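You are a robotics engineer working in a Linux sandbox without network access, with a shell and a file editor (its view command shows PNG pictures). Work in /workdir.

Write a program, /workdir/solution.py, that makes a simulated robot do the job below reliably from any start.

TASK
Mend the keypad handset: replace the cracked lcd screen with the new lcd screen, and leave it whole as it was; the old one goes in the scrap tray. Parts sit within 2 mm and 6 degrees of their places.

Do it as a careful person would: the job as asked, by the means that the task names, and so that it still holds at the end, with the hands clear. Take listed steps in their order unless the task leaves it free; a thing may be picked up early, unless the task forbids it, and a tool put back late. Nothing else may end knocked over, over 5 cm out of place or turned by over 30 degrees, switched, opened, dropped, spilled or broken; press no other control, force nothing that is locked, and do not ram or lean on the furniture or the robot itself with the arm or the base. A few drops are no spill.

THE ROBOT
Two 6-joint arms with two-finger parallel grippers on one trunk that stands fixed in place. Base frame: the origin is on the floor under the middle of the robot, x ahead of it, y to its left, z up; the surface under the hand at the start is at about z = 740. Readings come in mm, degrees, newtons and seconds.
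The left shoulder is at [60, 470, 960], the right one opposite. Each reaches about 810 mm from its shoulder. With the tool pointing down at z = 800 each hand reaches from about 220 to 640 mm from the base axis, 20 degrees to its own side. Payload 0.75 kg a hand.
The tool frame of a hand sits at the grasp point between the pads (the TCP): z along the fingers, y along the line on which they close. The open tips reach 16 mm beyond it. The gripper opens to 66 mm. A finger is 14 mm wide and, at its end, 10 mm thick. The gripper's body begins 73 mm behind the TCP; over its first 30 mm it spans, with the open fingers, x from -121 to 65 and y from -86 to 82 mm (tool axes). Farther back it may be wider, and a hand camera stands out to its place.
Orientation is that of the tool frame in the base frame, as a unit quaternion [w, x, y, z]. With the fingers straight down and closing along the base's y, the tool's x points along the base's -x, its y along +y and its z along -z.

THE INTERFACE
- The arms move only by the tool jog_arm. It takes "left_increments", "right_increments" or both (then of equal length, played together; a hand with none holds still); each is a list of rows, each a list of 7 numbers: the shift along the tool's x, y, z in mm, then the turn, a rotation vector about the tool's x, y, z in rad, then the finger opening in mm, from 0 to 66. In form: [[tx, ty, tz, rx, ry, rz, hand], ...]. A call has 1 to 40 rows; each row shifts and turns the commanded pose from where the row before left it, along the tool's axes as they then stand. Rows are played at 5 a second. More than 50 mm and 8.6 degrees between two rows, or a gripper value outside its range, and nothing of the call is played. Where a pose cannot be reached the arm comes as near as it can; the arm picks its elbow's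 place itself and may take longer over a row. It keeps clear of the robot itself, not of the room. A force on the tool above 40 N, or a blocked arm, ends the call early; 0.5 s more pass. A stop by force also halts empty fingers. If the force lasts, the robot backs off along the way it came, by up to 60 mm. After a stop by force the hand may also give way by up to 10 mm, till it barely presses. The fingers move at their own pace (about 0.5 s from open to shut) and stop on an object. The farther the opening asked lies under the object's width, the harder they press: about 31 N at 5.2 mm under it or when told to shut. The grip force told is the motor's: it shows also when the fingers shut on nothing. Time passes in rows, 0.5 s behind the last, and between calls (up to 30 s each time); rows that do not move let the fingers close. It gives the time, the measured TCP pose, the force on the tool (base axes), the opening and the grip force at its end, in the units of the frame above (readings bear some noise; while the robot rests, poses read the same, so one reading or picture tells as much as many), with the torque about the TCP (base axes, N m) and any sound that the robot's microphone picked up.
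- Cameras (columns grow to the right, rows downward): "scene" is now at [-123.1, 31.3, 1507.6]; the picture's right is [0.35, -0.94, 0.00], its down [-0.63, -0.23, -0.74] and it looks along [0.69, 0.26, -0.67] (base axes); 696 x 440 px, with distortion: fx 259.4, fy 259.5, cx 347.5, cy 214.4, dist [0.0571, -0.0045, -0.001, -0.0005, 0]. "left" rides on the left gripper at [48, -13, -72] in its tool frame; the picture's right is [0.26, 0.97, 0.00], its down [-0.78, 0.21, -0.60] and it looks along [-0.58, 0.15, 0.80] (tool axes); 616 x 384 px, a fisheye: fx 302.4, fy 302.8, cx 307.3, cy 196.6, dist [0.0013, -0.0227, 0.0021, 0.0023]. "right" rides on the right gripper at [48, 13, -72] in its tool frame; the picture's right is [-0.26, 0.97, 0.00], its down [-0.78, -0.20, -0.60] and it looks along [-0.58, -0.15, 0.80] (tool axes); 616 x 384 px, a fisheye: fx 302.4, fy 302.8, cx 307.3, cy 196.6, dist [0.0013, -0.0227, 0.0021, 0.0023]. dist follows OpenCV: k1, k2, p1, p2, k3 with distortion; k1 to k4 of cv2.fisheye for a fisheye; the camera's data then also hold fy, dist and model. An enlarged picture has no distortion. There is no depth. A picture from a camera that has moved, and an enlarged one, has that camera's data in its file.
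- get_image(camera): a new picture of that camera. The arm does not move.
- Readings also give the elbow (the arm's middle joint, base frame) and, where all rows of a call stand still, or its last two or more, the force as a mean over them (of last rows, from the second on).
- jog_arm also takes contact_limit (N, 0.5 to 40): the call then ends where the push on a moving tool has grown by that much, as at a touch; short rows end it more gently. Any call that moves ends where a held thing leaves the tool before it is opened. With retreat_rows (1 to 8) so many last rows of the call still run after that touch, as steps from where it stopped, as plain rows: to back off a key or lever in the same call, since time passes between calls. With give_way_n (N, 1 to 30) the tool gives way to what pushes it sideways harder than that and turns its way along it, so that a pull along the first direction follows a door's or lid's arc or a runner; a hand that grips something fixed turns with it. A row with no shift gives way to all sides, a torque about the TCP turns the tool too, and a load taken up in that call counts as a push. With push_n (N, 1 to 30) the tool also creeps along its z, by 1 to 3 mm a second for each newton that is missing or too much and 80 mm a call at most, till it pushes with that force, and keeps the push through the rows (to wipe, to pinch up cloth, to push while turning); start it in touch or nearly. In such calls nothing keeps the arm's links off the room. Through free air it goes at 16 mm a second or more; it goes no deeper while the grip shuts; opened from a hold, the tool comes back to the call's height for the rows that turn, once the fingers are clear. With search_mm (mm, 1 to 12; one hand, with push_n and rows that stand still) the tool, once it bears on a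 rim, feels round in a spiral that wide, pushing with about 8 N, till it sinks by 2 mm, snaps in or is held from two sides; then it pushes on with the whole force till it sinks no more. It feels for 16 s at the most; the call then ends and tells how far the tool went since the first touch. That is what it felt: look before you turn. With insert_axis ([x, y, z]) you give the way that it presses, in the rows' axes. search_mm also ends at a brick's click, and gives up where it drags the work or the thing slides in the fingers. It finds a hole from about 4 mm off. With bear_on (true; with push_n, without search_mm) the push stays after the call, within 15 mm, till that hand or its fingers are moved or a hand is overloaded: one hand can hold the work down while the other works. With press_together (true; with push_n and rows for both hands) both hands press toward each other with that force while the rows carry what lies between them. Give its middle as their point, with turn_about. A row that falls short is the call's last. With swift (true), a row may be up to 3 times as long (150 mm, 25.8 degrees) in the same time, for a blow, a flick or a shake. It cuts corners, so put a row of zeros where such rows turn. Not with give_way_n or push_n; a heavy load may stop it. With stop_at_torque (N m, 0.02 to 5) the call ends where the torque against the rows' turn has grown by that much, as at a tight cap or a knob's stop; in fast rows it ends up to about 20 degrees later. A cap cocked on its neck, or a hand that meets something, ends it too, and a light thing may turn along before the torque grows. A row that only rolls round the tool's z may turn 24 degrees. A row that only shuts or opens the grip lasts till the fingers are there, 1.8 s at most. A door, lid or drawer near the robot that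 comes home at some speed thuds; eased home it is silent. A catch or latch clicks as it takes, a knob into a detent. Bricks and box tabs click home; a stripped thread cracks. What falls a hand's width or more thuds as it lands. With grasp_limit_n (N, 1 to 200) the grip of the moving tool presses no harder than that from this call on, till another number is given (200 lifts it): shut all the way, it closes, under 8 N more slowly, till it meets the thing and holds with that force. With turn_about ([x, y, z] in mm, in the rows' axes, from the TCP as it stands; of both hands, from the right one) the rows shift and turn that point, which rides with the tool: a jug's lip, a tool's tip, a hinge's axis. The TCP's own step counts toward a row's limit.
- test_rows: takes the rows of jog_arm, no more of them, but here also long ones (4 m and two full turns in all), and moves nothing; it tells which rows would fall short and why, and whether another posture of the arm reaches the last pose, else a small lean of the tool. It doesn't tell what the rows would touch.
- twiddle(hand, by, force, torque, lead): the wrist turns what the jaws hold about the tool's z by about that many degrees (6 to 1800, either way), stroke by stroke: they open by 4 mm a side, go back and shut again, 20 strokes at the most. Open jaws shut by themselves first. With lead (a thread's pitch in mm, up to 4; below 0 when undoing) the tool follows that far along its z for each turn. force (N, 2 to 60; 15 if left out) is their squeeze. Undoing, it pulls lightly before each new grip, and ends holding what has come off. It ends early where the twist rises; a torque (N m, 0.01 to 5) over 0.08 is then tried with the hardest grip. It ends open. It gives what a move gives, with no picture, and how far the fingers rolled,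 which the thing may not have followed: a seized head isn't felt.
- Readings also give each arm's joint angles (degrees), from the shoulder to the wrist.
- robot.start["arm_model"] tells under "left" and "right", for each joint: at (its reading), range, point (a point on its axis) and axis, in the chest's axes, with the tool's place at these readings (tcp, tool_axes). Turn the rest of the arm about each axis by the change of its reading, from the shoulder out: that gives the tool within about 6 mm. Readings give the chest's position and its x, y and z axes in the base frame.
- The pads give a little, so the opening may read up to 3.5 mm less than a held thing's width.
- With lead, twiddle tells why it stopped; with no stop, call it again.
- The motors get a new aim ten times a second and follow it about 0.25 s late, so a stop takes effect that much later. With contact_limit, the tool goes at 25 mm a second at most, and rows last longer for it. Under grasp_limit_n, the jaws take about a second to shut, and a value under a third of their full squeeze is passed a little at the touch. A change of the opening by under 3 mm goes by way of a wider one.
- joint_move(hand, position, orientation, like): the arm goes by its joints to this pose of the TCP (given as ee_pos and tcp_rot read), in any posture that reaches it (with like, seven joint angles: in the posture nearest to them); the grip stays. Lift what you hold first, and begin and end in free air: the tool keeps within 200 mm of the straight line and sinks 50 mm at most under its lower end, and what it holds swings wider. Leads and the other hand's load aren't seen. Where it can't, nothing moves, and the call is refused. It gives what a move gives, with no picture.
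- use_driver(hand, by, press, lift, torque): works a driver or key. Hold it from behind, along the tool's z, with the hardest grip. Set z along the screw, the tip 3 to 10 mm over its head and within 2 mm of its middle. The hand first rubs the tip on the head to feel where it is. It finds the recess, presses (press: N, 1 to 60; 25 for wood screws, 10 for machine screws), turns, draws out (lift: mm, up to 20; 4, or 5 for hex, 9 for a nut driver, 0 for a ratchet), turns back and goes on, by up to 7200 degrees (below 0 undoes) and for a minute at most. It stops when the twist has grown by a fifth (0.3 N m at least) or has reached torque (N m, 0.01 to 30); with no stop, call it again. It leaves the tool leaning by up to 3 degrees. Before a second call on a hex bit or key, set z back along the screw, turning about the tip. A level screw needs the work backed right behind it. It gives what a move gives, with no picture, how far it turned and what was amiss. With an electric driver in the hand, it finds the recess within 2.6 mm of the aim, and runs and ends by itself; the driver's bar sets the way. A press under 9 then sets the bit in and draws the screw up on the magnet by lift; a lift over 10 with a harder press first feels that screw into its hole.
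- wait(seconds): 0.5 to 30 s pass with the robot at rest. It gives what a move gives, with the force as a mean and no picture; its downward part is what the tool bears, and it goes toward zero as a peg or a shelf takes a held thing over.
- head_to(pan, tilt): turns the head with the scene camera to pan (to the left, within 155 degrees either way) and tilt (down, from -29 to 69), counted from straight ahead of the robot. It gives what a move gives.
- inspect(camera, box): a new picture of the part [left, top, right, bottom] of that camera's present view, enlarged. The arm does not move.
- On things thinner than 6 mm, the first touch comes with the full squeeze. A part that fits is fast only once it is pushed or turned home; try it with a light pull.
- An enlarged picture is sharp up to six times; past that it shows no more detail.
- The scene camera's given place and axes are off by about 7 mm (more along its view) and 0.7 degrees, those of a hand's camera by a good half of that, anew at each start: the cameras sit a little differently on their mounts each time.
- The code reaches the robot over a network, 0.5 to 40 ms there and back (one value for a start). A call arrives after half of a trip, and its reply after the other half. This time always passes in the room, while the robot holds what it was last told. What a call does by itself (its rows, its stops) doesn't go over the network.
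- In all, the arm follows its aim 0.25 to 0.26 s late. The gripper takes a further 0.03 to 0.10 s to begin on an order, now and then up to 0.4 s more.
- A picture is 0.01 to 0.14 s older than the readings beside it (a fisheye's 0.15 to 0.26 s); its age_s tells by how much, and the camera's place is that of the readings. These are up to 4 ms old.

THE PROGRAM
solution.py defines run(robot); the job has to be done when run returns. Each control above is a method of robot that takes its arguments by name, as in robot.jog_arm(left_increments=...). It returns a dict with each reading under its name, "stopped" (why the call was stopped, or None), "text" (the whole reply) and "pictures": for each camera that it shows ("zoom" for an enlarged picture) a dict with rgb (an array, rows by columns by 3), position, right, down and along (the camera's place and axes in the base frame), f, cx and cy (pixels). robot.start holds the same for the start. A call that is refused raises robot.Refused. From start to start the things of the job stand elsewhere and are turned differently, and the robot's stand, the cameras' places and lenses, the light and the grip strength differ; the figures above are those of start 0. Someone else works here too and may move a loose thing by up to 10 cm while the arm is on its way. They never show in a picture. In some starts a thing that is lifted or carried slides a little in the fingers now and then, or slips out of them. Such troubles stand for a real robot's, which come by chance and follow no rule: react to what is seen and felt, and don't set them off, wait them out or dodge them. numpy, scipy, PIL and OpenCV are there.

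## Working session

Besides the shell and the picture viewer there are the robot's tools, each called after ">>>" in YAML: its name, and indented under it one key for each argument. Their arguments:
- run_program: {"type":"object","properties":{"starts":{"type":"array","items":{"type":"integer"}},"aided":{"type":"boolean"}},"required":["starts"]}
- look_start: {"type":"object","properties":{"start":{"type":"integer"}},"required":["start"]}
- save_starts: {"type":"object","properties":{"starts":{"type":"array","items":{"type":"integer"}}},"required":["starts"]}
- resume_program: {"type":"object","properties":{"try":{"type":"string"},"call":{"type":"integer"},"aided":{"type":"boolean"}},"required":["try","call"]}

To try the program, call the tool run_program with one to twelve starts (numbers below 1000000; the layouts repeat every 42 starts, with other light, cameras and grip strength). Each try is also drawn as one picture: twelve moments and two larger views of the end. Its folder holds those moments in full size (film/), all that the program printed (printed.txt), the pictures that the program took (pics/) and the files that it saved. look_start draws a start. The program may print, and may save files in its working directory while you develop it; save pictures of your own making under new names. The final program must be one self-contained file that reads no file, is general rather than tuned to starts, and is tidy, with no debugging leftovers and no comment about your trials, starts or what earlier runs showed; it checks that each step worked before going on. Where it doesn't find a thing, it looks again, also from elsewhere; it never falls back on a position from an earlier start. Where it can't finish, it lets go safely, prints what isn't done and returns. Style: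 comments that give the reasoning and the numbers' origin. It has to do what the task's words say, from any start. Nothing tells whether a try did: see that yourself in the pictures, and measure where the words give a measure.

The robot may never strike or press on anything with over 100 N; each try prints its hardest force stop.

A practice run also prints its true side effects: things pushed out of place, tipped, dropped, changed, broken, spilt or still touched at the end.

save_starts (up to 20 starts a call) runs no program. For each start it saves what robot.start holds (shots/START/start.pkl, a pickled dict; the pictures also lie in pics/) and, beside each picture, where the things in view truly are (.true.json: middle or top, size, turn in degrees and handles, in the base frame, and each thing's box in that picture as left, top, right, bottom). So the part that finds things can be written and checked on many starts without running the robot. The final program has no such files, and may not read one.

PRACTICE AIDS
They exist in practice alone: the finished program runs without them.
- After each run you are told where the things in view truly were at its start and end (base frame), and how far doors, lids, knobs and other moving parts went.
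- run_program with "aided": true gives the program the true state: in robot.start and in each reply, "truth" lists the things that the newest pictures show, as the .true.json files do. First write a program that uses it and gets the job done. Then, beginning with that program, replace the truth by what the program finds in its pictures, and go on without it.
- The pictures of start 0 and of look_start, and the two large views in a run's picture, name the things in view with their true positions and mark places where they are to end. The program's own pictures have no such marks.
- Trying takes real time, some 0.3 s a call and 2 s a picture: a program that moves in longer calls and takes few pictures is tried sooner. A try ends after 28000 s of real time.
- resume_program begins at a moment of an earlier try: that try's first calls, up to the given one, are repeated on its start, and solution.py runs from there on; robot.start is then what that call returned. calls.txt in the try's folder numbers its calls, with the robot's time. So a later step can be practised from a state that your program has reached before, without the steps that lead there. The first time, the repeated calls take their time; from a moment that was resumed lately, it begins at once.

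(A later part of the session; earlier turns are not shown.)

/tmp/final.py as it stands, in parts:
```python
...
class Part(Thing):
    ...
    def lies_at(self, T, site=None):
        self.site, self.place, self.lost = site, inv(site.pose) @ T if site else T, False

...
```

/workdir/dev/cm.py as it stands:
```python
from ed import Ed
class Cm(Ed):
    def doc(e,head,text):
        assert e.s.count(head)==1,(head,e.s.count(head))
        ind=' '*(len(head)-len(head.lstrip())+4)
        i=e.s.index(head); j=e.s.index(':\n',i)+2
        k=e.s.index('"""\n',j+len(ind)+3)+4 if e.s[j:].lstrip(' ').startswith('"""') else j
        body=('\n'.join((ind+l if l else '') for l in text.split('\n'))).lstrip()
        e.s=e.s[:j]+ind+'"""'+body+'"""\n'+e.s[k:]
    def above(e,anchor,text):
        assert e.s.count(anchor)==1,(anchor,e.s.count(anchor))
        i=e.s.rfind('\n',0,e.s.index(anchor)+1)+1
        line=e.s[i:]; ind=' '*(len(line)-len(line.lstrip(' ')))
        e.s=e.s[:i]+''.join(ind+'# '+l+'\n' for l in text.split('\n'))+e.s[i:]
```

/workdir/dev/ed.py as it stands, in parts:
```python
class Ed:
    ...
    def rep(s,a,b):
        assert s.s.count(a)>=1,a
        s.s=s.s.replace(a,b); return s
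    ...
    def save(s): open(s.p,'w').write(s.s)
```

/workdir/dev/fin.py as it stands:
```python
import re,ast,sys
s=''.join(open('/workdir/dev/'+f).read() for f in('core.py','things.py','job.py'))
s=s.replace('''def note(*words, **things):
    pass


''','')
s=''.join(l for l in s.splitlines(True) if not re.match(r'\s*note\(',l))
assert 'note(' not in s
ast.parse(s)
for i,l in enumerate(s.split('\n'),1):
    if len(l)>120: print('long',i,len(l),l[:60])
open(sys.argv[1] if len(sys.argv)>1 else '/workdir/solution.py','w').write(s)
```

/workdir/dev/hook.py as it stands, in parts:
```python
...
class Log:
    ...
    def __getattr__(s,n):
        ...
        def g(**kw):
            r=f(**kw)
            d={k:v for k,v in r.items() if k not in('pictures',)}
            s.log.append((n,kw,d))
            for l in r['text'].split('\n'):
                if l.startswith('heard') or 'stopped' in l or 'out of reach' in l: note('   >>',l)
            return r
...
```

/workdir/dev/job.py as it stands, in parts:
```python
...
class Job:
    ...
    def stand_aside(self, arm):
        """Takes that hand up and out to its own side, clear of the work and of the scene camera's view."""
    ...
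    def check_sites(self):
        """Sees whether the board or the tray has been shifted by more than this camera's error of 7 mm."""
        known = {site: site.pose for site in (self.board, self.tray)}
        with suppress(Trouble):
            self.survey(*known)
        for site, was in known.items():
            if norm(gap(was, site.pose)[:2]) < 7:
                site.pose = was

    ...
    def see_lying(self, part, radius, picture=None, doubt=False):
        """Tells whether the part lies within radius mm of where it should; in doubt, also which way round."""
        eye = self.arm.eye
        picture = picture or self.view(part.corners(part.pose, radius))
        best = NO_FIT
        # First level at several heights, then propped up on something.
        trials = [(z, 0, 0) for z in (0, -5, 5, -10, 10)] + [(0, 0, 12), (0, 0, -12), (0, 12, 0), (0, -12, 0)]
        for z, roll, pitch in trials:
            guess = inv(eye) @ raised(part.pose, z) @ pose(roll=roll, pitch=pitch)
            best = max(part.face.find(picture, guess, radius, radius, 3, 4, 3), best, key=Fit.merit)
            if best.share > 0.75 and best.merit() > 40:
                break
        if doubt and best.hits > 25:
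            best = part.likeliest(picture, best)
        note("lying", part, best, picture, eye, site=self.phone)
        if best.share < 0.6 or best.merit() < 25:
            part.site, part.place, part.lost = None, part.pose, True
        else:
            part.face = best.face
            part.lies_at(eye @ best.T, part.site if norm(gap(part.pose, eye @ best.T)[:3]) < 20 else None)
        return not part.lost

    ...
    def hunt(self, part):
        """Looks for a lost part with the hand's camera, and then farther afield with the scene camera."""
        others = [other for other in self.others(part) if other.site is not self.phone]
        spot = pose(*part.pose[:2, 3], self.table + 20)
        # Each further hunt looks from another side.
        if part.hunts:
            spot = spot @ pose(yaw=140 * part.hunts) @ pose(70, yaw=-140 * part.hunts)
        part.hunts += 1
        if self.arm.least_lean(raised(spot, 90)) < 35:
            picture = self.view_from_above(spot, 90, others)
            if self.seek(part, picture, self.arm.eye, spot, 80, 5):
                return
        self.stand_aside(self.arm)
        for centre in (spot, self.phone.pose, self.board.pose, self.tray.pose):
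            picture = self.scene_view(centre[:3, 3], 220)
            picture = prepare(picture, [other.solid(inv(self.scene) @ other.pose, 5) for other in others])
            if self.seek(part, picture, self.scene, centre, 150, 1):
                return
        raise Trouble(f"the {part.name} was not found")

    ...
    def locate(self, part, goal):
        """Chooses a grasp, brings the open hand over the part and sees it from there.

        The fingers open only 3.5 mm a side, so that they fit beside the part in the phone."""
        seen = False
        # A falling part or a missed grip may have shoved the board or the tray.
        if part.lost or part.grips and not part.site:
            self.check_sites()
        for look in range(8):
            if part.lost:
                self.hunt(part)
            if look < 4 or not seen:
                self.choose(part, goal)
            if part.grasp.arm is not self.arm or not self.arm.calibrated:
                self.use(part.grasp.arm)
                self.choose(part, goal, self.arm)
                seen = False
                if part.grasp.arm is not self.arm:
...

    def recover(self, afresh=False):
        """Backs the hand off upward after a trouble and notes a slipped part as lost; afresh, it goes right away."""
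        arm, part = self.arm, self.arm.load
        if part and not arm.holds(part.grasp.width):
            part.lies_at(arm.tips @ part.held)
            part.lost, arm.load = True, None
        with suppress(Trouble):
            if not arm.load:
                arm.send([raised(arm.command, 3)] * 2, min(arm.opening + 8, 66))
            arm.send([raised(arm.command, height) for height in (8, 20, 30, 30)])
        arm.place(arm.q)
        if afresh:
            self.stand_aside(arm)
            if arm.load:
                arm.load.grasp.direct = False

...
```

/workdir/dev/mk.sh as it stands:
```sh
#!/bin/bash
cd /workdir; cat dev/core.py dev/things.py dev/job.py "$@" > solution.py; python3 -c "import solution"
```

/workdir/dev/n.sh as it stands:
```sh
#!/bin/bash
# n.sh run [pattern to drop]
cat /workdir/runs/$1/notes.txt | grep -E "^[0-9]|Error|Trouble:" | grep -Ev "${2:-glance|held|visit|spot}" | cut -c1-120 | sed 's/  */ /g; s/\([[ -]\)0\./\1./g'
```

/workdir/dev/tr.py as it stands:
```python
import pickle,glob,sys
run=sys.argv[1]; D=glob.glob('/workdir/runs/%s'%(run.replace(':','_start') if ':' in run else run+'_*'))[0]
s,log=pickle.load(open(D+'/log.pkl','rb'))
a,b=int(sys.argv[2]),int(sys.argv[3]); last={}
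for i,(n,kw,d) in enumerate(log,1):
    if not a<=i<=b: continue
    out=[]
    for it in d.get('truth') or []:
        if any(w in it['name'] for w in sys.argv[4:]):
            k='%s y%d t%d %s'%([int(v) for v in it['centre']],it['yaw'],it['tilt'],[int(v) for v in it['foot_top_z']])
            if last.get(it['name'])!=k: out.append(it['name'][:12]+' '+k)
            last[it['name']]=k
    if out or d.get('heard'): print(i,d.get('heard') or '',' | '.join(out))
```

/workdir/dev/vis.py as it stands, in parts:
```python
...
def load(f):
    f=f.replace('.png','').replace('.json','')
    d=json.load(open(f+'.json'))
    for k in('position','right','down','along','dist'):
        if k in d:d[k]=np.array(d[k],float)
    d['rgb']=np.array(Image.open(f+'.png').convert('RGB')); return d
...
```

```bash
cd /workdir; cat > /tmp/t.py <<'EOF'
import glob,re,pickle,numpy as np
for f in sorted(glob.glob('runs/04[6-9]*/notes.txt')+glob.glob('runs/05[01]*/notes.txt')):
    st,log=pickle.load(open(f.replace('notes.txt','log.pkl'),'rb'))
    last={}; first={}; out=[]; err=None
    for l in open(f):
        m=re.match(r'(\d+) k\d+ (spot|site) (spare screen board|scrap tray) \S+ \[(.*)\]',l)
        m2=re.match(r'\d+\s+lean .*\[(.*)\]$',l.strip())
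        if m2: err=np.array(m2[1].split(),float)
        if not m: continue
        v=np.array(m[4].split(),float)[:3]
        if m[2]=='spot':
            if m[3] not in first: first[m[3]]=v
            elif m[3] in last: out.append('%s:%s %s'%(m[1],m[3][:5],np.round(v-last[m[3]]).astype(int)))
        else:
            if m[3] not in last and err is not None: out.append('first %s %s'%(m[3][:5],np.round(first[m[3]]+err-v).astype(int)))
            last[m[3]]=v
    print(f[5:-10],' | '.join(out))
EOF
python3 /tmp/t.py | cut -c1-200
```

```text
046_start130 first spare [0 4 0] | first scrap [-8 -8  2]
046_start137 first spare [-2  7  1] | first scrap [ -3 -10   3]
046_start96 first spare [0 1 0] | first scrap [-4  2  0]
046_start99 first spare [7 8 0] | first scrap [-6  1  9]
047_start102 first spare [ 0  3 -3] | first scrap [0 1 2]
047_start126 first spare [1 1 0] | first scrap [-9 -1  3]
047_start127 first spare [-4  3  1] | first scrap [-8  3 -1]
047_start128 first spare [ 0 -1  1] | first scrap [-4  1 -2]
047_start129 first spare [0 0 0] | first scrap [ 0 -2  2]
047_start96 first spare [-2  0  1] | first scrap [-4  2  0]
047_start97 first spare [ 4  0 -1] | first scrap [-4 10  4]
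047_start99 first spare [ 7  8 -1] | first scrap [-7  0  0]
048_start128 first spare [-4  3  1] | first scrap [-3  3  1]
048_start129 first spare [ 0 -1  0] | first scrap [-1  2  5]
048_start131 first scrap [0 1 0]
048_start132 first spare [-1  1  1] | first scrap [4 0 1]
048_start133 first spare [8 4 0] | 175:spare [46 20  0] | first scrap [ 4 -4  4]
048_start134 first spare [-1 -4  0] | first scrap [-1  1  3] | 610:spare [-5 -5  0] | 619:spare [0 0 0] | 628:spare [0 0 0] | 637:spare [0 0 0]
048_start135 first spare [3 2 0] | first scrap [-7 -1  2]
048_start136 first spare [-1 -2 -1] | first scrap [9 8 1]
049_start128 first spare [ 0 -1  1] | first scrap [-4  1 -4] | 217:spare [1 5 0] | 217:scrap [-8  1  0] | 230:spare [1 5 0] | 230:scrap [-8  1  0] | 318:spare [0 3 0] | 318:scrap [-8  1  0] | 364:spar
049_start131 first spare [ 2 -5 -2] | first scrap [0 2 0] | 377:spare [ 5 -3  0] | 377:scrap [0 1 0]
049_start132 first spare [-1  1  0] | first scrap [ 4 -1  1]
049_start133 first spare [-20  -7   0]
049_start134 first spare [ 0 -2 -1] | 102:spare [-2 -1  0] | first scrap [-6 -3  7] | 289:spare [-1 -1  0] | 289:scrap [-6 -2  7]
049_start138 first spare [-12   5   0] | first scrap [-2  3  0]
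049_start139 first spare [ 0  2 -1] | first scrap [ 7 -2  1] | 154:spare [ 0 -1  0] | 154:scrap [ 4 12 -2]
049_start140 first spare [ 3 -1  0] | first scrap [-8  0  0] | 328:spare [0 0 0] | 328:scrap [-8  0  0] | 342:spare [-1  0  0] | 342:scrap [-8  0  0] | 356:spare [0 0 0] | 356:scrap [-8  0  0] | 369:s
050_start168 first spare [ 0 -1  0] | first scrap [-7  2  0]
050_start169 first spare [-1  0  0] | first scrap [-7  4 -2]
050_start170 first spare [ 1 -3  1] | first scrap [-12  -2   2]
050_start171 first spare [ 2 -1  0] | first scrap [-2  0  5]
050_start172 first spare [ 0 -3  0] | first scrap [-8 -2  1]
050_start173 first spare [-4 -1  0] | first scrap [ 0 -1  0]
050_start174 first spare [2 1 0] | first scrap [-1  4  5]
050_start175 first spare [-1  0  0] | first scrap [-1 -6  4]
050_start176 first spare [-4 -3  0] | first scrap [-13   6  -2]
050_start177 first spare [2 2 1] | first scrap [-6 -1  3]
051_start178 first spare [ 0 -1 -1] | first scrap [ 1 -5  4]
051_start179 first spare [0 2 1] | first scrap [-1 -7  5]
051_start180 first spare [-3 -1  1] | first scrap [ 4  5 -1]
051_start181 first spare [3 1 0] | first scrap [4 0 2]
051_start182 first spare [ 1 -1  0] | first scrap [-6 -3  0]
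051_start183 first spare [2 1 0] | first scrap [-4  1  8]
051_start184 first spare [-2 -4  0] | 63:spare [-2 -2  0] | first scrap [-2 -5  2]
051_start185 first spare [ 3  1 -2] | first scrap [0 0 4]
051_start186 first spare [-12   6  -2] | first scrap [-10  -6   2]
051_start187 first spare [-1  2  1] | first scrap [-4 -2 -1]
```

```bash
cd /workdir; dev/mk.sh dev/hook.py dev/inj.py
```

```text
(no output)
```

>>> run_program:
  starts: [226,211,214,219,223,227]
  aided: true

```text
start 226: the program ran to its end; ended at 5791 s after 3049 calls; force stops 0; side effects: none; picture: runs/053_start226/film.png
truly, at the start (base frame, mm): new lcd screen middle [320.0, -89.0, 755.0], turned -106.0 degrees; keypad middle [387.0, 50.0, 774.0], turned -90.0 degrees; phone front middle [415.0, 50.0, 772.0], turned -90.0 degrees; cracked lcd screen middle [439.0, 50.0, 772.0], turned -90.0 degrees; scrap top [375.0, 229.0, 744.0], turned -85.0 degrees; spare screen board middle [354.0, -128.0, 750.0], turned -106.0 degrees; scrap tray middle [375.0, 229.0, 751.0], turned -85.0 degrees; phone holder middle [415.0, 50.0, 753.0], turned -90.0 degrees; replacement screen middle [355.0, -433.0, 754.0], turned -90.0 degrees
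truly, at the end (base frame, mm): new lcd screen middle [439.0, 49.0, 772.0], turned -90.0 degrees; keypad phone middle [415.0, 50.0, 767.0], turned -90.0 degrees; keypad middle [387.0, 50.0, 774.0], turned -90.0 degrees; screen bezel middle [439.0, 50.0, 773.0], turned -91.0 degrees; phone front middle [515.0, -174.0, 744.0], turned -84.0 degrees; cracked lcd screen middle [368.0, 243.0, 746.0], turned -127.0 degrees; scrap top [375.0, 229.0, 744.0], turned -85.0 degrees; replacement screen middle [355.0, -433.0, 754.0], turned -90.0 degrees; scrap tray middle [375.0, 229.0, 751.0], turned -85.0 degrees; purple phone middle [355.0, -525.0, 757.0], turned -90.0 degrees; spare screen board middle [354.0, -128.0, 750.0], turned -106.0 degrees; pressure plate middle [515.0, -433.0, 757.0], turned -90.0 degrees; phone board middle [435.0, -525.0, 746.0], turned -90.0 degrees; foam pad middle [515.0, -525.0, 755.0], turned -90.0 degrees; bed pad middle [355.0, -617.0, 755.0], turned -90.0 degrees; phone holder middle [415.0, 50.0, 753.0], turned -90.0 degrees
Trying again, because the left arm was stopped: stopped in row 11 (left hand): the held thing left the tool; the commanded pose is now the measured one.
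Trying again, because the right arm was stopped: out of reach.
Trying again, because the right arm was stopped: stopped in row 9 (right hand): the held thing left the tool; the commanded pose is now the measured one.
Trying again, because no grasp was found that gets the front to its place.
Trying again, because no grasp was found that gets the front to its place.
Trying again, because no grasp was found that gets the front to its place.
Trying again, because no grasp was found that gets the front to its place.
Trying again, because no grasp was found that gets the front to its place.
Trying again, because no grasp was found that gets the front to its place.
Trying again, because no grasp was found that gets the front to its place.
Trying again, because no grasp was found that gets the front to its place.
Trying again, because no grasp was found that gets the front to its place.
Trying again, because no grasp was found that gets the front to its place.
Trying again, because no grasp was found that gets the front to its place.
Trying again, because no grasp was found that gets the front to its place.
Trying again, because no grasp was found that gets the front to its place.
Trying again, because no grasp was found that gets the front to its place.
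Stopped, because no grasp was found that gets the front to its place.
Not done: seat the front.
calls 3046 downs 2 stirs 2 lands 437 ['143 left arm was stopped: stopped in row 11 (left hand): the held thin', '196 right arm was stopped: out of reach', '272 right arm was stopped: stopped in row 9 (right hand): the held thi', '492   TROUBLE no grasp was found that gets the front to its place', '675   TROUBLE no grasp was found that gets the front to its place'] injected 0

start 211: the program ran to its end; ended at 440 s after 233 calls; force stops 0; side effects: none; picture: runs/053_start211/film.png
truly, at the start (base frame, mm): new lcd screen middle [429.0, -179.0, 755.0], turned -99.0 degrees; keypad middle [437.0, -50.0, 774.0], turned -90.0 degrees; phone front middle [465.0, -50.0, 772.0], turned -90.0 degrees; cracked lcd screen middle [489.0, -50.0, 772.0], turned -90.0 degrees; scrap top [496.0, 109.0, 744.0], turned -61.0 degrees; scrap tray middle [496.0, 109.0, 751.0], turned -61.0 degrees; phone holder middle [465.0, -50.0, 753.0], turned -90.0 degrees; spare screen board middle [468.0, -214.0, 750.0], turned -99.0 degrees; keypad phone leaflet middle [748.0, 3.0, 873.0], turned -90.0 degrees; replacement screen middle [405.0, -533.0, 754.0], turned -90.0 degrees
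truly, at the end (base frame, mm): new lcd screen middle [489.0, -50.0, 772.0], turned -90.0 degrees; keypad phone middle [465.0, -50.0, 767.0], turned -90.0 degrees; keypad middle [437.0, -50.0, 774.0], turned -90.0 degrees; screen bezel middle [489.0, -50.0, 773.0], turned -90.0 degrees; phone front middle [465.0, -50.0, 772.0], turned -90.0 degrees; cracked lcd screen middle [500.0, 98.0, 746.0], turned -36.0 degrees; scrap top [496.0, 109.0, 744.0], turned -61.0 degrees; spare screen board middle [468.0, -214.0, 750.0], turned -99.0 degrees; replacement screen middle [405.0, -533.0, 754.0], turned -90.0 degrees; folded blue t-shirt middle [505.0, 546.0, 769.0], turned -89.0 degrees; folded blue t-shirt middle [511.0, 538.0, 749.0], turned -91.0 degrees; scrap tray middle [496.0, 109.0, 751.0], turned -61.0 degrees; purple phone middle [405.0, -625.0, 757.0], turned -90.0 degrees; pressure plate middle [565.0, -533.0, 757.0], turned -90.0 degrees; phone holder middle [465.0, -50.0, 753.0], turned -90.0 degrees; phone board middle [485.0, -625.0, 746.0], turned -90.0 degrees
Trying again, because the new screen was not found.
Done: the new screen is in, bezel and front are latched, and the cracked screen lies in the tray.
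calls 233 downs 3 stirs 2 lands 15 ['130 new screen was not found'] injected 0

start 214: the program ran to its end; ended at 840 s after 385 calls; force stops 6, the hardest at 45 N; side effects: none; picture: runs/053_start214/film.png
truly, at the start (base frame, mm): new lcd screen middle [346.0, -142.0, 755.0], turned -118.0 degrees; keypad phone middle [365.0, 0.0, 767.0], turned -90.0 degrees; keypad middle [337.0, 0.0, 774.0], turned -90.0 degrees; screen bezel middle [389.0, 0.0, 773.0], turned -90.0 degrees; phone front middle [365.0, 0.0, 772.0], turned -90.0 degrees; cracked lcd screen middle [389.0, 0.0, 772.0], turned -90.0 degrees; scrap top [390.0, 197.0, 744.0], turned -117.0 degrees; scrap tray middle [390.0, 197.0, 751.0], turned -117.0 degrees; spare screen board middle [372.0, -187.0, 750.0], turned -118.0 degrees; phone holder middle [365.0, 0.0, 753.0], turned -90.0 degrees; keypad phone leaflet middle [701.0, 13.0, 873.0], turned -108.0 degrees; folded blue t-shirt middle [405.0, 596.0, 769.0], turned -89.0 degrees; folded blue t-shirt middle [411.0, 588.0, 749.0], turned -91.0 degrees; replacement screen middle [305.0, -483.0, 754.0], turned -90.0 degrees
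truly, at the end (base frame, mm): new lcd screen middle [351.0, -129.0, 755.0], turned -120.0 degrees; keypad phone middle [365.0, 0.0, 767.0], turned -90.0 degrees; keypad middle [337.0, 0.0, 774.0], turned -90.0 degrees; screen bezel middle [423.0, -169.0, 747.0], turned -120.0 degrees; phone front middle [374.0, -206.0, 757.0], turned -115.0 degrees; cracked lcd screen middle [390.0, 198.0, 746.0], turned -131.0 degrees; scrap top [390.0, 197.0, 744.0], turned -117.0 degrees; replacement screen middle [305.0, -483.0, 754.0], turned -90.0 degrees; scrap tray middle [390.0, 197.0, 751.0], turned -117.0 degrees; spare screen board middle [378.0, -173.0, 750.0], turned -117.0 degrees; pressure plate middle [465.0, -483.0, 757.0], turned -90.0 degrees; purple phone middle [305.0, -575.0, 757.0], turned -90.0 degrees; phone board middle [385.0, -575.0, 746.0], turned -90.0 degrees; folded blue t-shirt middle [405.0, 596.0, 769.0], turned -89.0 degrees; foam pad middle [465.0, -575.0, 755.0], turned -90.0 degrees; folded blue t-shirt middle [411.0, 588.0, 749.0], turned -91.0 degrees
Trying again, because the right arm was stopped: stopped in row 9 (right hand): the held thing left the tool; the commanded pose is now the measured one.
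Trying again, because the left arm was stopped: stopped in row 6 (left hand): the held thing left the tool; the commanded pose is now the measured one.
Trying again, because the fingers do not get down beside the new screen.
Trying again, because the right hand came down on something.
Trying again, because the right arm was stopped: stopped in row 11 (right hand): the force on the tool passed its limit at 40 N (the readings are from after the stop); the commanded pose is now the measured one.
Trying again, because the right arm was stopped: stopped in row 11 (right hand): the force on the tool passed its limit at 40 N (the readings are from after the stop); the commanded pose is now the measured one.
Trying again, because the right hand came down on something.
Trying again, because the right hand came down on something.
Trying again, because the right arm was stopped: stopped in row 8 (right hand): the force on the tool passed its limit at 45 N (the readings are from after the stop); the commanded pose is now the measured one.
Trying again, because the right hand came down on something.
Trying again, because the right hand came down on something.
Trying again, because the right hand came down on something.
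Trying again, because the right arm was stopped: stopped in row 8 (right hand): the force on the tool passed its limit at 42 N (the readings are from after the stop); the commanded pose is now the measured one.
Trying again, because the right hand came down on something.
Trying again, because the right hand came down on something.
Trying again, because the right hand came down on something.
Stopped, because the right arm was stopped: stopped in row 11 (right hand): the force on the tool passed its limit at 40 N (the readings are from after the stop); the commanded pose is now the measured one.
Not done: seat the new screen.
Not done: seat the bezel.
Not done: seat the front.
calls 385 downs 0 stirs 0 lands 22 ['79 right arm was stopped: stopped in row 9 (right hand): the held thin', '149 left arm was stopped: stopped in row 6 (left hand): the held thing', '181 fingers do not get down beside the new screen', '201 right hand came down on something', '221 right arm was stopped: stopped in row 11 (right hand): the force o'] injected 0

start 219: the program ran to its end; ended at 553 s after 297 calls; force stops 0; side effects: none; picture: runs/053_start219/film.png
truly, at the start (base frame, mm): new lcd screen middle [322.0, -175.0, 755.0], turned -81.0 degrees; keypad phone middle [365.0, 0.0, 767.0], turned -90.0 degrees; keypad middle [337.0, 0.0, 774.0], turned -90.0 degrees; screen bezel middle [389.0, 0.0, 773.0], turned -90.0 degrees; phone front middle [365.0, 0.0, 772.0], turned -90.0 degrees; cracked lcd screen middle [389.0, 0.0, 772.0], turned -90.0 degrees; scrap top [316.0, 139.0, 744.0], turned -112.0 degrees; scrap tray middle [316.0, 139.0, 751.0], turned -112.0 degrees; spare screen board middle [370.0, -196.0, 750.0], turned -81.0 degrees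; phone holder middle [365.0, 0.0, 753.0], turned -90.0 degrees; keypad phone leaflet middle [636.0, -29.0, 873.0], turned -105.0 degrees; replacement screen middle [305.0, -483.0, 754.0], turned -90.0 degrees; pressure plate middle [465.0, -483.0, 757.0], turned -90.0 degrees
truly, at the end (base frame, mm): new lcd screen middle [389.0, 0.0, 772.0], turned -90.0 degrees; keypad phone middle [365.0, 0.0, 767.0], turned -90.0 degrees; keypad middle [337.0, 0.0, 774.0], turned -90.0 degrees; screen bezel middle [389.0, 0.0, 773.0], turned -90.0 degrees; phone front middle [365.0, 0.0, 772.0], turned -90.0 degrees; cracked lcd screen middle [315.0, 141.0, 746.0], turned -146.0 degrees; scrap top [316.0, 139.0, 744.0], turned -112.0 degrees; replacement screen middle [305.0, -483.0, 754.0], turned -90.0 degrees; spare screen board middle [370.0, -196.0, 750.0], turned -81.0 degrees; scrap tray middle [316.0, 139.0, 751.0], turned -112.0 degrees; pressure plate middle [465.0, -483.0, 757.0], turned -90.0 degrees; purple phone middle [305.0, -575.0, 757.0], turned -90.0 degrees; folded blue t-shirt middle [405.0, 596.0, 769.0], turned -89.0 degrees; phone board middle [385.0, -575.0, 746.0], turned -90.0 degrees; folded blue t-shirt middle [411.0, 588.0, 749.0], turned -91.0 degrees; foam pad middle [465.0, -575.0, 755.0], turned -90.0 degrees
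Trying again, because the bezel is not fast in its seat.
Trying again, because the right arm was stopped: stopped in row 10 (right hand): the held thing left the tool; the commanded pose is now the measured one.
Done: the new screen is in, bezel and front are latched, and the cracked screen lies in the tray.
calls 297 downs 3 stirs 3 lands 19 ['198 bezel is not fast in its seat', '257 right arm was stopped: stopped in row 10 (right hand): the held th'] injected 0

start 223: the program ran to its end; ended at 463 s after 254 calls; force stops 0; side effects: none; picture: runs/053_start223/film.png
truly, at the start (base frame, mm): new lcd screen middle [420.0, -256.0, 755.0], turned -105.0 degrees; keypad phone middle [465.0, -100.0, 767.0], turned -90.0 degrees; keypad middle [437.0, -100.0, 774.0], turned -90.0 degrees; phone front middle [465.0, -100.0, 772.0], turned -90.0 degrees; cracked lcd screen middle [489.0, -100.0, 772.0], turned -90.0 degrees; scrap top [475.0, 108.0, 744.0], turned -68.0 degrees; scrap tray middle [475.0, 108.0, 751.0], turned -68.0 degrees; spare screen board middle [456.0, -294.0, 750.0], turned -105.0 degrees; phone holder middle [465.0, -100.0, 753.0], turned -90.0 degrees; replacement screen middle [405.0, -583.0, 754.0], turned -90.0 degrees
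truly, at the end (base frame, mm): new lcd screen middle [489.0, -100.0, 772.0], turned -90.0 degrees; keypad phone middle [465.0, -100.0, 767.0], turned -90.0 degrees; keypad middle [437.0, -100.0, 774.0], turned -90.0 degrees; screen bezel middle [489.0, -100.0, 773.0], turned -90.0 degrees; phone front middle [465.0, -100.0, 772.0], turned -90.0 degrees; cracked lcd screen middle [469.0, 108.0, 746.0], turned -37.0 degrees; scrap top [475.0, 108.0, 744.0], turned -68.0 degrees; spare screen board middle [456.0, -294.0, 750.0], turned -105.0 degrees; folded blue t-shirt middle [505.0, 496.0, 769.0], turned -89.0 degrees; folded blue t-shirt middle [511.0, 488.0, 749.0], turned -91.0 degrees; replacement screen middle [405.0, -583.0, 754.0], turned -90.0 degrees; phone holder middle [465.0, -100.0, 753.0], turned -90.0 degrees; scrap tray middle [475.0, 108.0, 751.0], turned -68.0 degrees; purple phone middle [405.0, -675.0, 757.0], turned -90.0 degrees; pressure plate middle [565.0, -583.0, 757.0], turned -90.0 degrees
Trying again, because the fingers did not get hold of the bezel.
Done: the new screen is in, bezel and front are latched, and the cracked screen lies in the tray.
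calls 254 downs 3 stirs 1 lands 20 ['152 fingers did not get hold of the bezel'] injected 0

start 227: the program ran to its end; ended at 401 s after 241 calls; force stops 0; side effects: none; picture: runs/053_start227/film.png
truly, at the start (base frame, mm): new lcd screen middle [439.0, -264.0, 755.0], turned -115.0 degrees; keypad phone middle [515.0, -150.0, 767.0], turned -90.0 degrees; keypad middle [487.0, -150.0, 774.0], turned -90.0 degrees; phone front middle [515.0, -150.0, 772.0], turned -90.0 degrees; cracked lcd screen middle [539.0, -150.0, 772.0], turned -90.0 degrees; scrap top [478.0, 20.0, 744.0], turned -77.0 degrees; scrap tray middle [478.0, 20.0, 751.0], turned -77.0 degrees; spare screen board middle [467.0, -308.0, 750.0], turned -115.0 degrees; phone holder middle [515.0, -150.0, 753.0], turned -90.0 degrees; keypad phone leaflet middle [782.0, -220.0, 873.0], turned -70.0 degrees; replacement screen middle [455.0, -633.0, 754.0], turned -90.0 degrees; pressure plate middle [615.0, -633.0, 757.0], turned -90.0 degrees
truly, at the end (base frame, mm): new lcd screen middle [539.0, -150.0, 772.0], turned -90.0 degrees; keypad phone middle [515.0, -150.0, 767.0], turned -90.0 degrees; keypad middle [487.0, -150.0, 774.0], turned -90.0 degrees; screen bezel middle [539.0, -150.0, 773.0], turned -90.0 degrees; phone front middle [515.0, -150.0, 772.0], turned -90.0 degrees; cracked lcd screen middle [477.0, 19.0, 746.0], turned -40.0 degrees; scrap top [478.0, 20.0, 744.0], turned -77.0 degrees; spare screen board middle [467.0, -308.0, 750.0], turned -115.0 degrees; folded blue t-shirt middle [555.0, 446.0, 769.0], turned -89.0 degrees; folded blue t-shirt middle [561.0, 438.0, 749.0], turned -91.0 degrees; phone holder middle [515.0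, -150.0, 753.0], turned -90.0 degrees; replacement screen middle [455.0, -633.0, 754.0], turned -90.0 degrees; scrap tray middle [478.0, 20.0, 751.0], turned -77.0 degrees
Done: the new screen is in, bezel and front are latched, and the cracked screen lies in the tray.
calls 241 downs 4 stirs 3 lands 16 [] injected 0
```

```bash
cd /workdir; dev/n.sh 053_start226 "glance|held|land|beside" | awk '$1>=255 && $1<=400'; python3 dev/tr.py 053:226 262 400 front | cut -c1-70 | awk 'NR<12 || NR%4==0'
```

```text
257 k64 lying bezel 60/64+13 [-14.24 -166.10 -28.05 -1.13 .83 -15.11]
260 k65 lying bezel 56/64+8 [-14.27 -165.80 -27.92 -1.07 .86 -15.08]
262 k66 lying bezel 56/64+6 [-14.34 -165.72 -27.86 -1.02 .88 -15.10]
264 gripped [.60 -1.08 1.72 -.08 .08 .14] 49.7
266 set aside [81.44 -173.56 -29.00 .00 .00 -.00]
272 ===== seat bezel
280 k68 spot spare screen board 62/62+0 [354.43 -125.89 753.00 .10 .09 -16.24]
280 k68 spot scrap tray 34/35+0 [376.67 227.33 745.91 .03 .05 4.96]
282 k69 found bezel 67/67+16 [81.71 -178.26 -32.86 -1.01 1.08 -1.82]
282 chose right (0, 0) 34 [4.00 .00] True 30
284 k70 lying bezel 60/67+18 [84.27 -171.43 -29.51 .14 .02 -1.28]
284 chose right (0, 0) 34 [4.00 .00] True 22
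287 k71 lying bezel 58/67+22 [84.14 -170.65 -29.60 .24 .07 -1.13]
290 k72 lying bezel 58/67+19 [84.30 -170.97 -29.51 .33 .07 -1.16]
292 gripped [.37 .17 -.29 .05 .31 -.07] 39.8
297 k73 site phone holder 50/57+134 [418.36 52.12 772.52 .23 .04 -.52]
302 down [.86 .01 .05 .09 .03 -.20]
303 at [.65 .13 2.74 .11 .03 -.23] 1.4 r0.2
304 stirred
306 at [.33 -.27 1.94 .03 -.00 -.15] 1.6 r0.2
307 stirred
309 at [.68 .67 1.50 -.20 -.05 -.18] 1.4 r0.1
313 nudged
315 at [.66 .30 1.13 -.57 .65 -.91] 1.3 r0.1
317 >> heard: snap
317 nudged
319 at [1.23 -.06 -.25 -.71 1.21 -1.42] 1.4 r0.0
323 k80 lying bezel 58/67+17 [22.65 .12 -.00 .06 -.02 -.92]
323 ===== seat front
323 INJECT phone
323 chose right (0, 0) 4 [-3.50 .00] False 52
325 k81 lying front 55/55+17 [-115.49 -274.38 -18.07 -.73 1.04 -22.72]
325 chose right (0, 0) 4 [-3.50 .00] False 52
328 k82 lying front 54/54+18 [-114.75 -273.73 -17.87 -.54 .82 -22.59]
332 k83 lying front 53/54+19 [-114.76 -273.56 -18.17 -.36 .92 -22.58]
334 k84 lying front 52/52+19 [-114.88 -273.51 -18.30 -.41 .88 -22.55]
336 gripped [1.00 -.90 -.20 .11 .06 .06] 49.4
338 set aside [52.15 -302.85 -27.00 .00 .00 -.00]
345 set down [-.11 .54 1.11 .11 -.37 .08]
348 chose right (0, 0) 4 [-1.30 .00] False 52
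350 k86 lying front 52/55+17 [51.46 -302.99 -31.47 -.48 1.07 -.65]
350 chose right (0, 0) 4 [-1.30 .00] False 52
353 k87 lying front 51/54+15 [52.37 -302.39 -31.15 -.35 1.00 -.56]
356 k88 lying front 49/52+18 [52.20 -302.12 -31.09 -.44 1.11 -.48]
358 gripped [1.20 -.38 .74 .08 -.09 .02] 49.1
360 set aside [52.15 -302.85 -27.00 .00 .00 -.00]
366 set down [-.74 -.14 .78 .07 -.02 -.31]
369 chose right (0, 0) 4 [-1.30 .00] False 52
371 k90 lying front 54/55+17 [50.49 -303.57 -31.61 -.35 1.01 -.41]
371 chose right (0, 0) 4 [-1.30 .00] False 52
374 k91 lying front 50/54+15 [51.44 -302.98 -31.12 -.38 1.01 -.32]
378 k92 lying front 50/53+17 [51.58 -302.88 -31.21 -.50 1.04 -.36]
380 gripped [1.52 -1.46 .75 .20 .01 -.10] 49.4
382 set aside [52.15 -302.85 -27.00 .00 .00 -.00]
387 set down [-1.74 1.14 .15 -.09 -.14 -.09]
390 chose right (0, 0) 4 [-1.30 .00] False 52
392 k94 lying front 93/112+20 [49.89 -302.70 -31.12 -.05 1.29 -.59]
392 chose right (0, 0) 4 [-1.30 .00] False 52
395 k95 lying front 51/54+16 [50.83 -302.09 -31.44 -.33 1.02 -.51]
398 k96 lying front 49/54+17 [51.07 -302.02 -31.11 -.50 1.08 -.50]
400 gripped [.56 -.85 .57 .18 .17 -.02] 49.4
262  phone front [345, -164, 757] y-106 t0 [753, 761]
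317 snap 
335  phone front [345, -165, 758] y-106 t3 [752, 763]
336  phone front [345, -165, 758] y-106 t2 [753, 763]
337  phone front [345, -165, 768] y-106 t3 [762, 773]
338  phone front [346, -163, 780] y-106 t2 [775, 785]
339  phone front [347, -162, 804] y-106 t2 [799, 809]
340  phone front [513, -175, 797] y-83 t2 [792, 803]
341  phone front [514, -176, 778] y-83 t3 [772, 784]
343  phone front [517, -172, 775] y-84 t2 [769, 781]
344  phone front [515, -173, 763] y-83 t1 [758, 768]
345  phone front [516, -173, 750] y-83 t2 [744, 756]
359  phone front [516, -173, 753] y-84 t0 [749, 757]
364  phone front [517, -172, 766] y-83 t1 [760, 772]
379  phone front [516, -175, 744] y-84 t0 [740, 748]
383  phone front [515, -175, 778] y-83 t1 [773, 783]
388  phone front [514, -172, 744] y-84 t0 [740, 748]
```

```bash
cd /workdir; dev/n.sh 053_start214 "glance|held|land" | awk '$1>=158 && $1<=240'; python3 dev/tr.py 053:214 158 240 "new lcd" "spare" "bezel" front| cut -c1-200
```

```text
159 k44 found cracked screen 54/61+6 [37.89 199.34 -22.59 -2.88 3.27 -40.25]
159 chose left (0, 0) 4 [10.70 .00] True 411
161 k45 lying cracked screen 71/71+6 [41.09 198.55 -25.62 .95 -.04 -40.41]
161 chose left (0, 0) 4 [10.70 .00] True 411
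161 in tray [6.18 30.67 .50 .91 .21 -9.27]
161 ===== seat new screen
161 INJECT board
161 chose right (0, 0) 16 [1.90 .00] True 4
164 chose right (0, 0) 16 [1.90 .00] True 4
166 k46 lying new screen 25/49+-12 [-64.98 -220.49 -9.80 1.10 .91 -33.12]
169 k47 found new screen(BACK) 42/44+-1 [-60.75 -222.84 -14.96 7.76 10.74 -29.72]
169 chose right (90, 10) -26 [5.20 -20.40] True 40
171 k48 lying new screen(BACK) 37/52+-4 [-59.34 -223.83 -13.34 .40 -1.17 -33.00]
171 chose right (90, 10) -26 [5.20 -20.40] True 32
173 k49 lying new screen(BACK) 37/52+-4 [-58.68 -223.96 -12.08 -7.28 .87 -33.04]
173 chose right (90, 10) -26 [5.20 -20.40] True 32
176 k50 lying new screen(BACK) 38/52+-4 [-58.10 -222.73 -11.69 -1.91 -.96 -32.60]
179 k51 lying new screen(BACK) 39/52+-5 [-58.69 -222.96 -13.53 -1.39 -1.81 -33.12]
179 beside [.78 .04 5.46]
181 k52 lying new screen(BACK) 38/52+-4 [-58.27 -222.81 -13.39 2.97 -2.95 -33.05]
181 beside [1.06 .02 4.19]
181 TROUBLE the fingers do not get down beside the new screen
181 ===== seat new screen
189 k53 spot spare screen board 62/62+0 [373.71 -187.81 750.27 .10 .59 -28.02]
189 k53 spot scrap tray 29/35+0 [386.70 192.10 745.12 -.10 .04 -27.23]
189 chose right (0, 10) -26 [5.20 .00] True 40
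191 k54 lying new screen(BACK) 39/52+-3 [-61.99 -222.90 -14.26 5.17 2.24 -32.39]
191 chose right (0, 10) -26 [5.20 .00] True 32
194 k55 lying new screen(BACK) 37/52+0 [-67.50 -222.29 -28.86 -.03 1.66 -31.69]
200 k56 lying new screen(BACK) 32/50+-2 [-62.13 -223.29 -24.82 4.63 15.51 -30.19]
200 beside [-6.37 -2.94 -1.02]
201 TROUBLE the right hand came down on something
201 ===== seat new screen
209 k57 spot spare screen board 62/62+0 [372.64 -188.23 749.95 .06 .57 -27.18]
209 k57 spot scrap tray 29/35+0 [386.69 192.09 745.12 -.10 .04 -27.22]
209 chose right (0, -10) 20 [2.80 .00] False 154
211 k58 lying new screen(BACK) 32/42+0 [-45.58 -214.16 -26.19 1.09 7.23 -33.07]
211 chose right (0, -10) 8 [4.90 .00] False 328
213 k59 lying new screen(BACK) 37/52+0 [-48.93 -211.13 -20.44 -8.54 12.67 -32.62]
213 chose right (0, 10) -26 [5.20 .00] True 110
215 k60 lying new screen(BACK) 43/52+0 [-58.51 -211.85 -32.69 -11.70 6.80 -32.64]
215 chose right (0, -10) 2 [7.80 .00] False 429
217 k61 lying new screen(BACK) 32/41+0 [-46.70 -214.18 -24.76 -11.63 7.99 -33.48]
217 drag [35.36 35.36 .00]
221 >> stopped in row 11 (right hand): the force on the tool passed its limit at 40 N (the readings are from after 
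221 TROUBLE the right arm was stopped: stopped in row 11 (right hand): the force on the tool passed its limit at 40 N 
221 ===== seat new screen
224 chose right (0, 10) -26 [5.50 .00] True 40
227 k62 lying new screen(BACK) 36/52+-4 [-59.94 -228.41 -19.34 -26.13 7.19 -31.39]
227 chose right (90, -10) 4 [.70 3.10] False 70
229 k63 lying new screen(BACK) 44/52+0 [-42.75 -213.34 -29.11 -14.98 4.09 -30.35]
229 chose right (0, 10) -26 [8.00 .00] True 214
231 k64 lying new screen(BACK) 38/52+0 [-52.14 -219.72 -39.83 -16.07 3.10 -30.05]
231 chose right (0, 10) -26 [15.20 .00] True 451
233 >> stopped in row 11 (right hand): the force on the tool passed its limit at 40 N (the readings are from after 
233 TROUBLE the right arm was stopped: stopped in row 11 (right hand): the force on the tool passed its limit at 40 N 
233 ===== seat new screen
158  new lcd scre [346, -142, 755] y-118 t0 [753, 757] | screen bezel [419, -181, 747] y-118 t0 [745, 750] | phone front [355, -221, 757] y-118 t0 [753, 761] | spare screen [372, -187, 750] y-118 t0 [
178  phone front [355, -221, 757] y-119 t1 [752, 762]
180  phone front [356, -220, 757] y-118 t1 [751, 763]
182  phone front [356, -220, 757] y-119 t1 [752, 763]
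183  phone front [356, -220, 757] y-117 t0 [753, 761]
195  screen bezel [419, -182, 747] y-118 t0 [745, 750] | phone front [364, -209, 770] y-118 t70 [745, 795]
196  screen bezel [418, -182, 748] y-119 t0 [745, 750] | phone front [366, -207, 769] y-117 t60 [745, 792]
197  screen bezel [418, -182, 747] y-119 t0 [745, 750] | phone front [366, -205, 768] y-111 t59 [745, 792]
198  screen bezel [418, -180, 747] y-115 t0 [745, 750] | phone front [364, -210, 764] y-108 t39 [745, 783] | spare screen [372, -188, 750] y-118 t0 [740, 760]
199  new lcd scre [345, -143, 755] y-118 t0 [753, 757] | screen bezel [417, -180, 747] y-115 t0 [745, 750] | phone front [363, -211, 758] y-111 t14 [747, 769] | spare screen [371, -188, 750] y-118 t0 
201  new lcd scre [343, -145, 755] y-117 t0 [753, 757] | screen bezel [415, -181, 747] y-114 t0 [745, 750] | phone front [363, -212, 758] y-118 t21 [745, 771] | spare screen [369, -190, 750] y-117 t0 
202  new lcd scre [344, -143, 755] y-117 t0 [753, 757] | screen bezel [416, -180, 747] y-114 t0 [745, 750] | phone front [364, -210, 758] y-117 t21 [745, 770] | spare screen [371, -188, 750] y-117 t0 
203  phone front [365, -209, 757] y-118 t13 [748, 767]
221  new lcd scre [347, -142, 755] y-118 t0 [753, 757] | screen bezel [419, -180, 747] y-116 t0 [745, 750] | phone front [371, -210, 757] y-115 t14 [747, 768] | spare screen [374, -188, 750] y-118 t0 
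222  phone front [370, -211, 757] y-115 t14 [747, 768]
232  phone front [371, -210, 758] y-115 t22 [745, 771]
233  phone front [372, -208, 758] y-116 t22 [745, 772] | spare screen [374, -187, 750] y-118 t0 [740, 760]
234  screen bezel [420, -180, 747] y-117 t0 [745, 750] | phone front [374, -202, 765] y-117 t44 [745, 786]
235  phone front [371, -209, 757] y-117 t14 [747, 767]
```

```bash
cd /workdir/dev
cat > /tmp/c.py <<'EOF'
import sys; sys.path.insert(0,'/workdir/dev')
from cm import Cm
e=Cm('job.py')
e.rep('''        """Sees whether the board or the tray has been shifted by more than this camera's error of 7 mm."""
        known = {site: site.pose for site in (self.board, self.tray)}''','''        """Sees whether a site has been shifted, by someone or by a falling part, beyond this camera's 7 mm of error."""
        known = {site: site.pose for site in self.sites}''')
e.rep('''        # A falling part or a missed grip may have shoved the board or the tray.
        if part.lost or part.grips and not part.site:
''','''        if part.grips and not part.site and not part.lost:
''')
e.rep('''            part.site, part.place, part.lost = None, part.pose, True
''','''            # If the board turns out to have been moved, what lay on it has gone along.
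            part.lies_at(part.pose, self.board if part.site is self.board else None)
            part.lost = True
''')
e.rep('''        others = [other for other in self.others(part) if other.site is not self.phone]
''','''        self.check_sites()
        others = [other for other in self.others(part) if other.site is not self.phone]
''')
e.rep('''        if afresh:
            self.stand_aside(arm)
''','''        if afresh:
            self.check_sites()
''')
e.doc('    def recover(', "Backs the hand off upward and notes a slipped part as lost; afresh, it also takes a new look at all sites.")
e.save()
e=Cm('hook.py')
e.rep("            r=f(**kw)\n","            if len(s.log)==800 and not hasattr(Log,'cut'): Log.cut=1; raise RuntimeError('call cap')\n            r=f(**kw)\n")
e.save()
EOF
python3 /tmp/c.py; python3 fin.py /tmp/final.py; grep -n "def check_sites" -A10 job.py; grep -n "def survey" -A10 job.py; grep -n "def find(self, part" -A24 job.py
```

```text
156:    def check_sites(self):
157-        """Sees whether a site has been shifted, by someone or by a falling part, beyond this camera's 7 mm of error."""
158-        known = {site: site.pose for site in self.sites}
159-        with suppress(Trouble):
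160-            self.survey(*known)
161-        for site, was in known.items():
162-            if norm(gap(was, site.pose)[:2]) < 7:
163-                site.pose = was
164-
165-    def look_again(self, site):
166-        """Finds a site that is not where it was, with the hand moved over another one, or else right away."""
146:    def survey(self, *sites):
147-        """Finds the sites on the table: in one wide look, then to the right, to the left, and wider still."""
148-        self.stand_aside(self.arm)
149-        for y, half_width in [(-50, 560), (-250, 400), (150, 400), (-50, 700)]:
150-            picture = self.scene_view(np.array([450, y, TABLE]), half_width)
151-            sites = [site for site in sites if not self.spot(site, picture, 450, y, 380)]
152-            if not sites:
153-                return
154-        raise Trouble(f"the {sites[0].name} was not found")
155-
156-    def check_sites(self):
849:    def find(self, part):
850-        """Finds the three sites and the new screen, and learns the errors of the right hand and the scene camera."""
851-        right, phone, board = self.right, self.phone, self.board
852-        self.stand_aside(self.left)
853-        self.survey(*self.sites)
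854-        for other in (self.front, self.bezel, self.old):
855-            other.lies_at(phone.pose @ other.seat, phone)
856-        part.lies_at(board.pose @ part.rest, board)
857-        spotted = phone.pose
858-        self.use(right)
859-        lean = right.least_lean(phone.pose @ part.seat)
860-        picture = self.visit(phone, hand_pose(lean, 0, 0, 32), 60)
861-        phone.learn_signs(picture, inv(right.eye) @ phone.pose)
862-        error = (phone.pose[:3, 3] - spotted[:3, 3]).clip(-20, 20)
863-        self.scene_error += error
864-        for site in (board, self.tray):
865-            site.pose = moved(site.pose, error)
866-        note("lean", lean, right.twist, self.scene_error)
867-        self.locate(part, self.reaches_seat)
868-        # The new screen lies on its pad, so it shows the board's place better than the board's outline does.
869-        if part.site:
870-            board.pose, part.place = levelled(part.pose) @ inv(part.rest), part.rest
871-
872-    def recover(self, afresh=False):
873-        """Backs the hand off upward and notes a slipped part as lost; afresh, it also takes a new look at all sites."""
```

```bash
cd /workdir/dev
python3 - <<'EOF'
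from cm import Cm
e=Cm('job.py')
e.rep("known = {site: site.pose for site in self.sites}","known = {site: site.pose for site in self.sites if site.pose is not None}")
e.rep("Sees whether a site has been shifted, by someone or by a falling part, beyond this camera's 7 mm of error.","Sees whether someone or a falling part has shifted a site by more than this camera's error of 7 mm.")
e.save()
EOF
python3 fin.py /tmp/final.py; cd ..; dev/mk.sh dev/hook.py dev/inj.py
```

```text
(no output)
```

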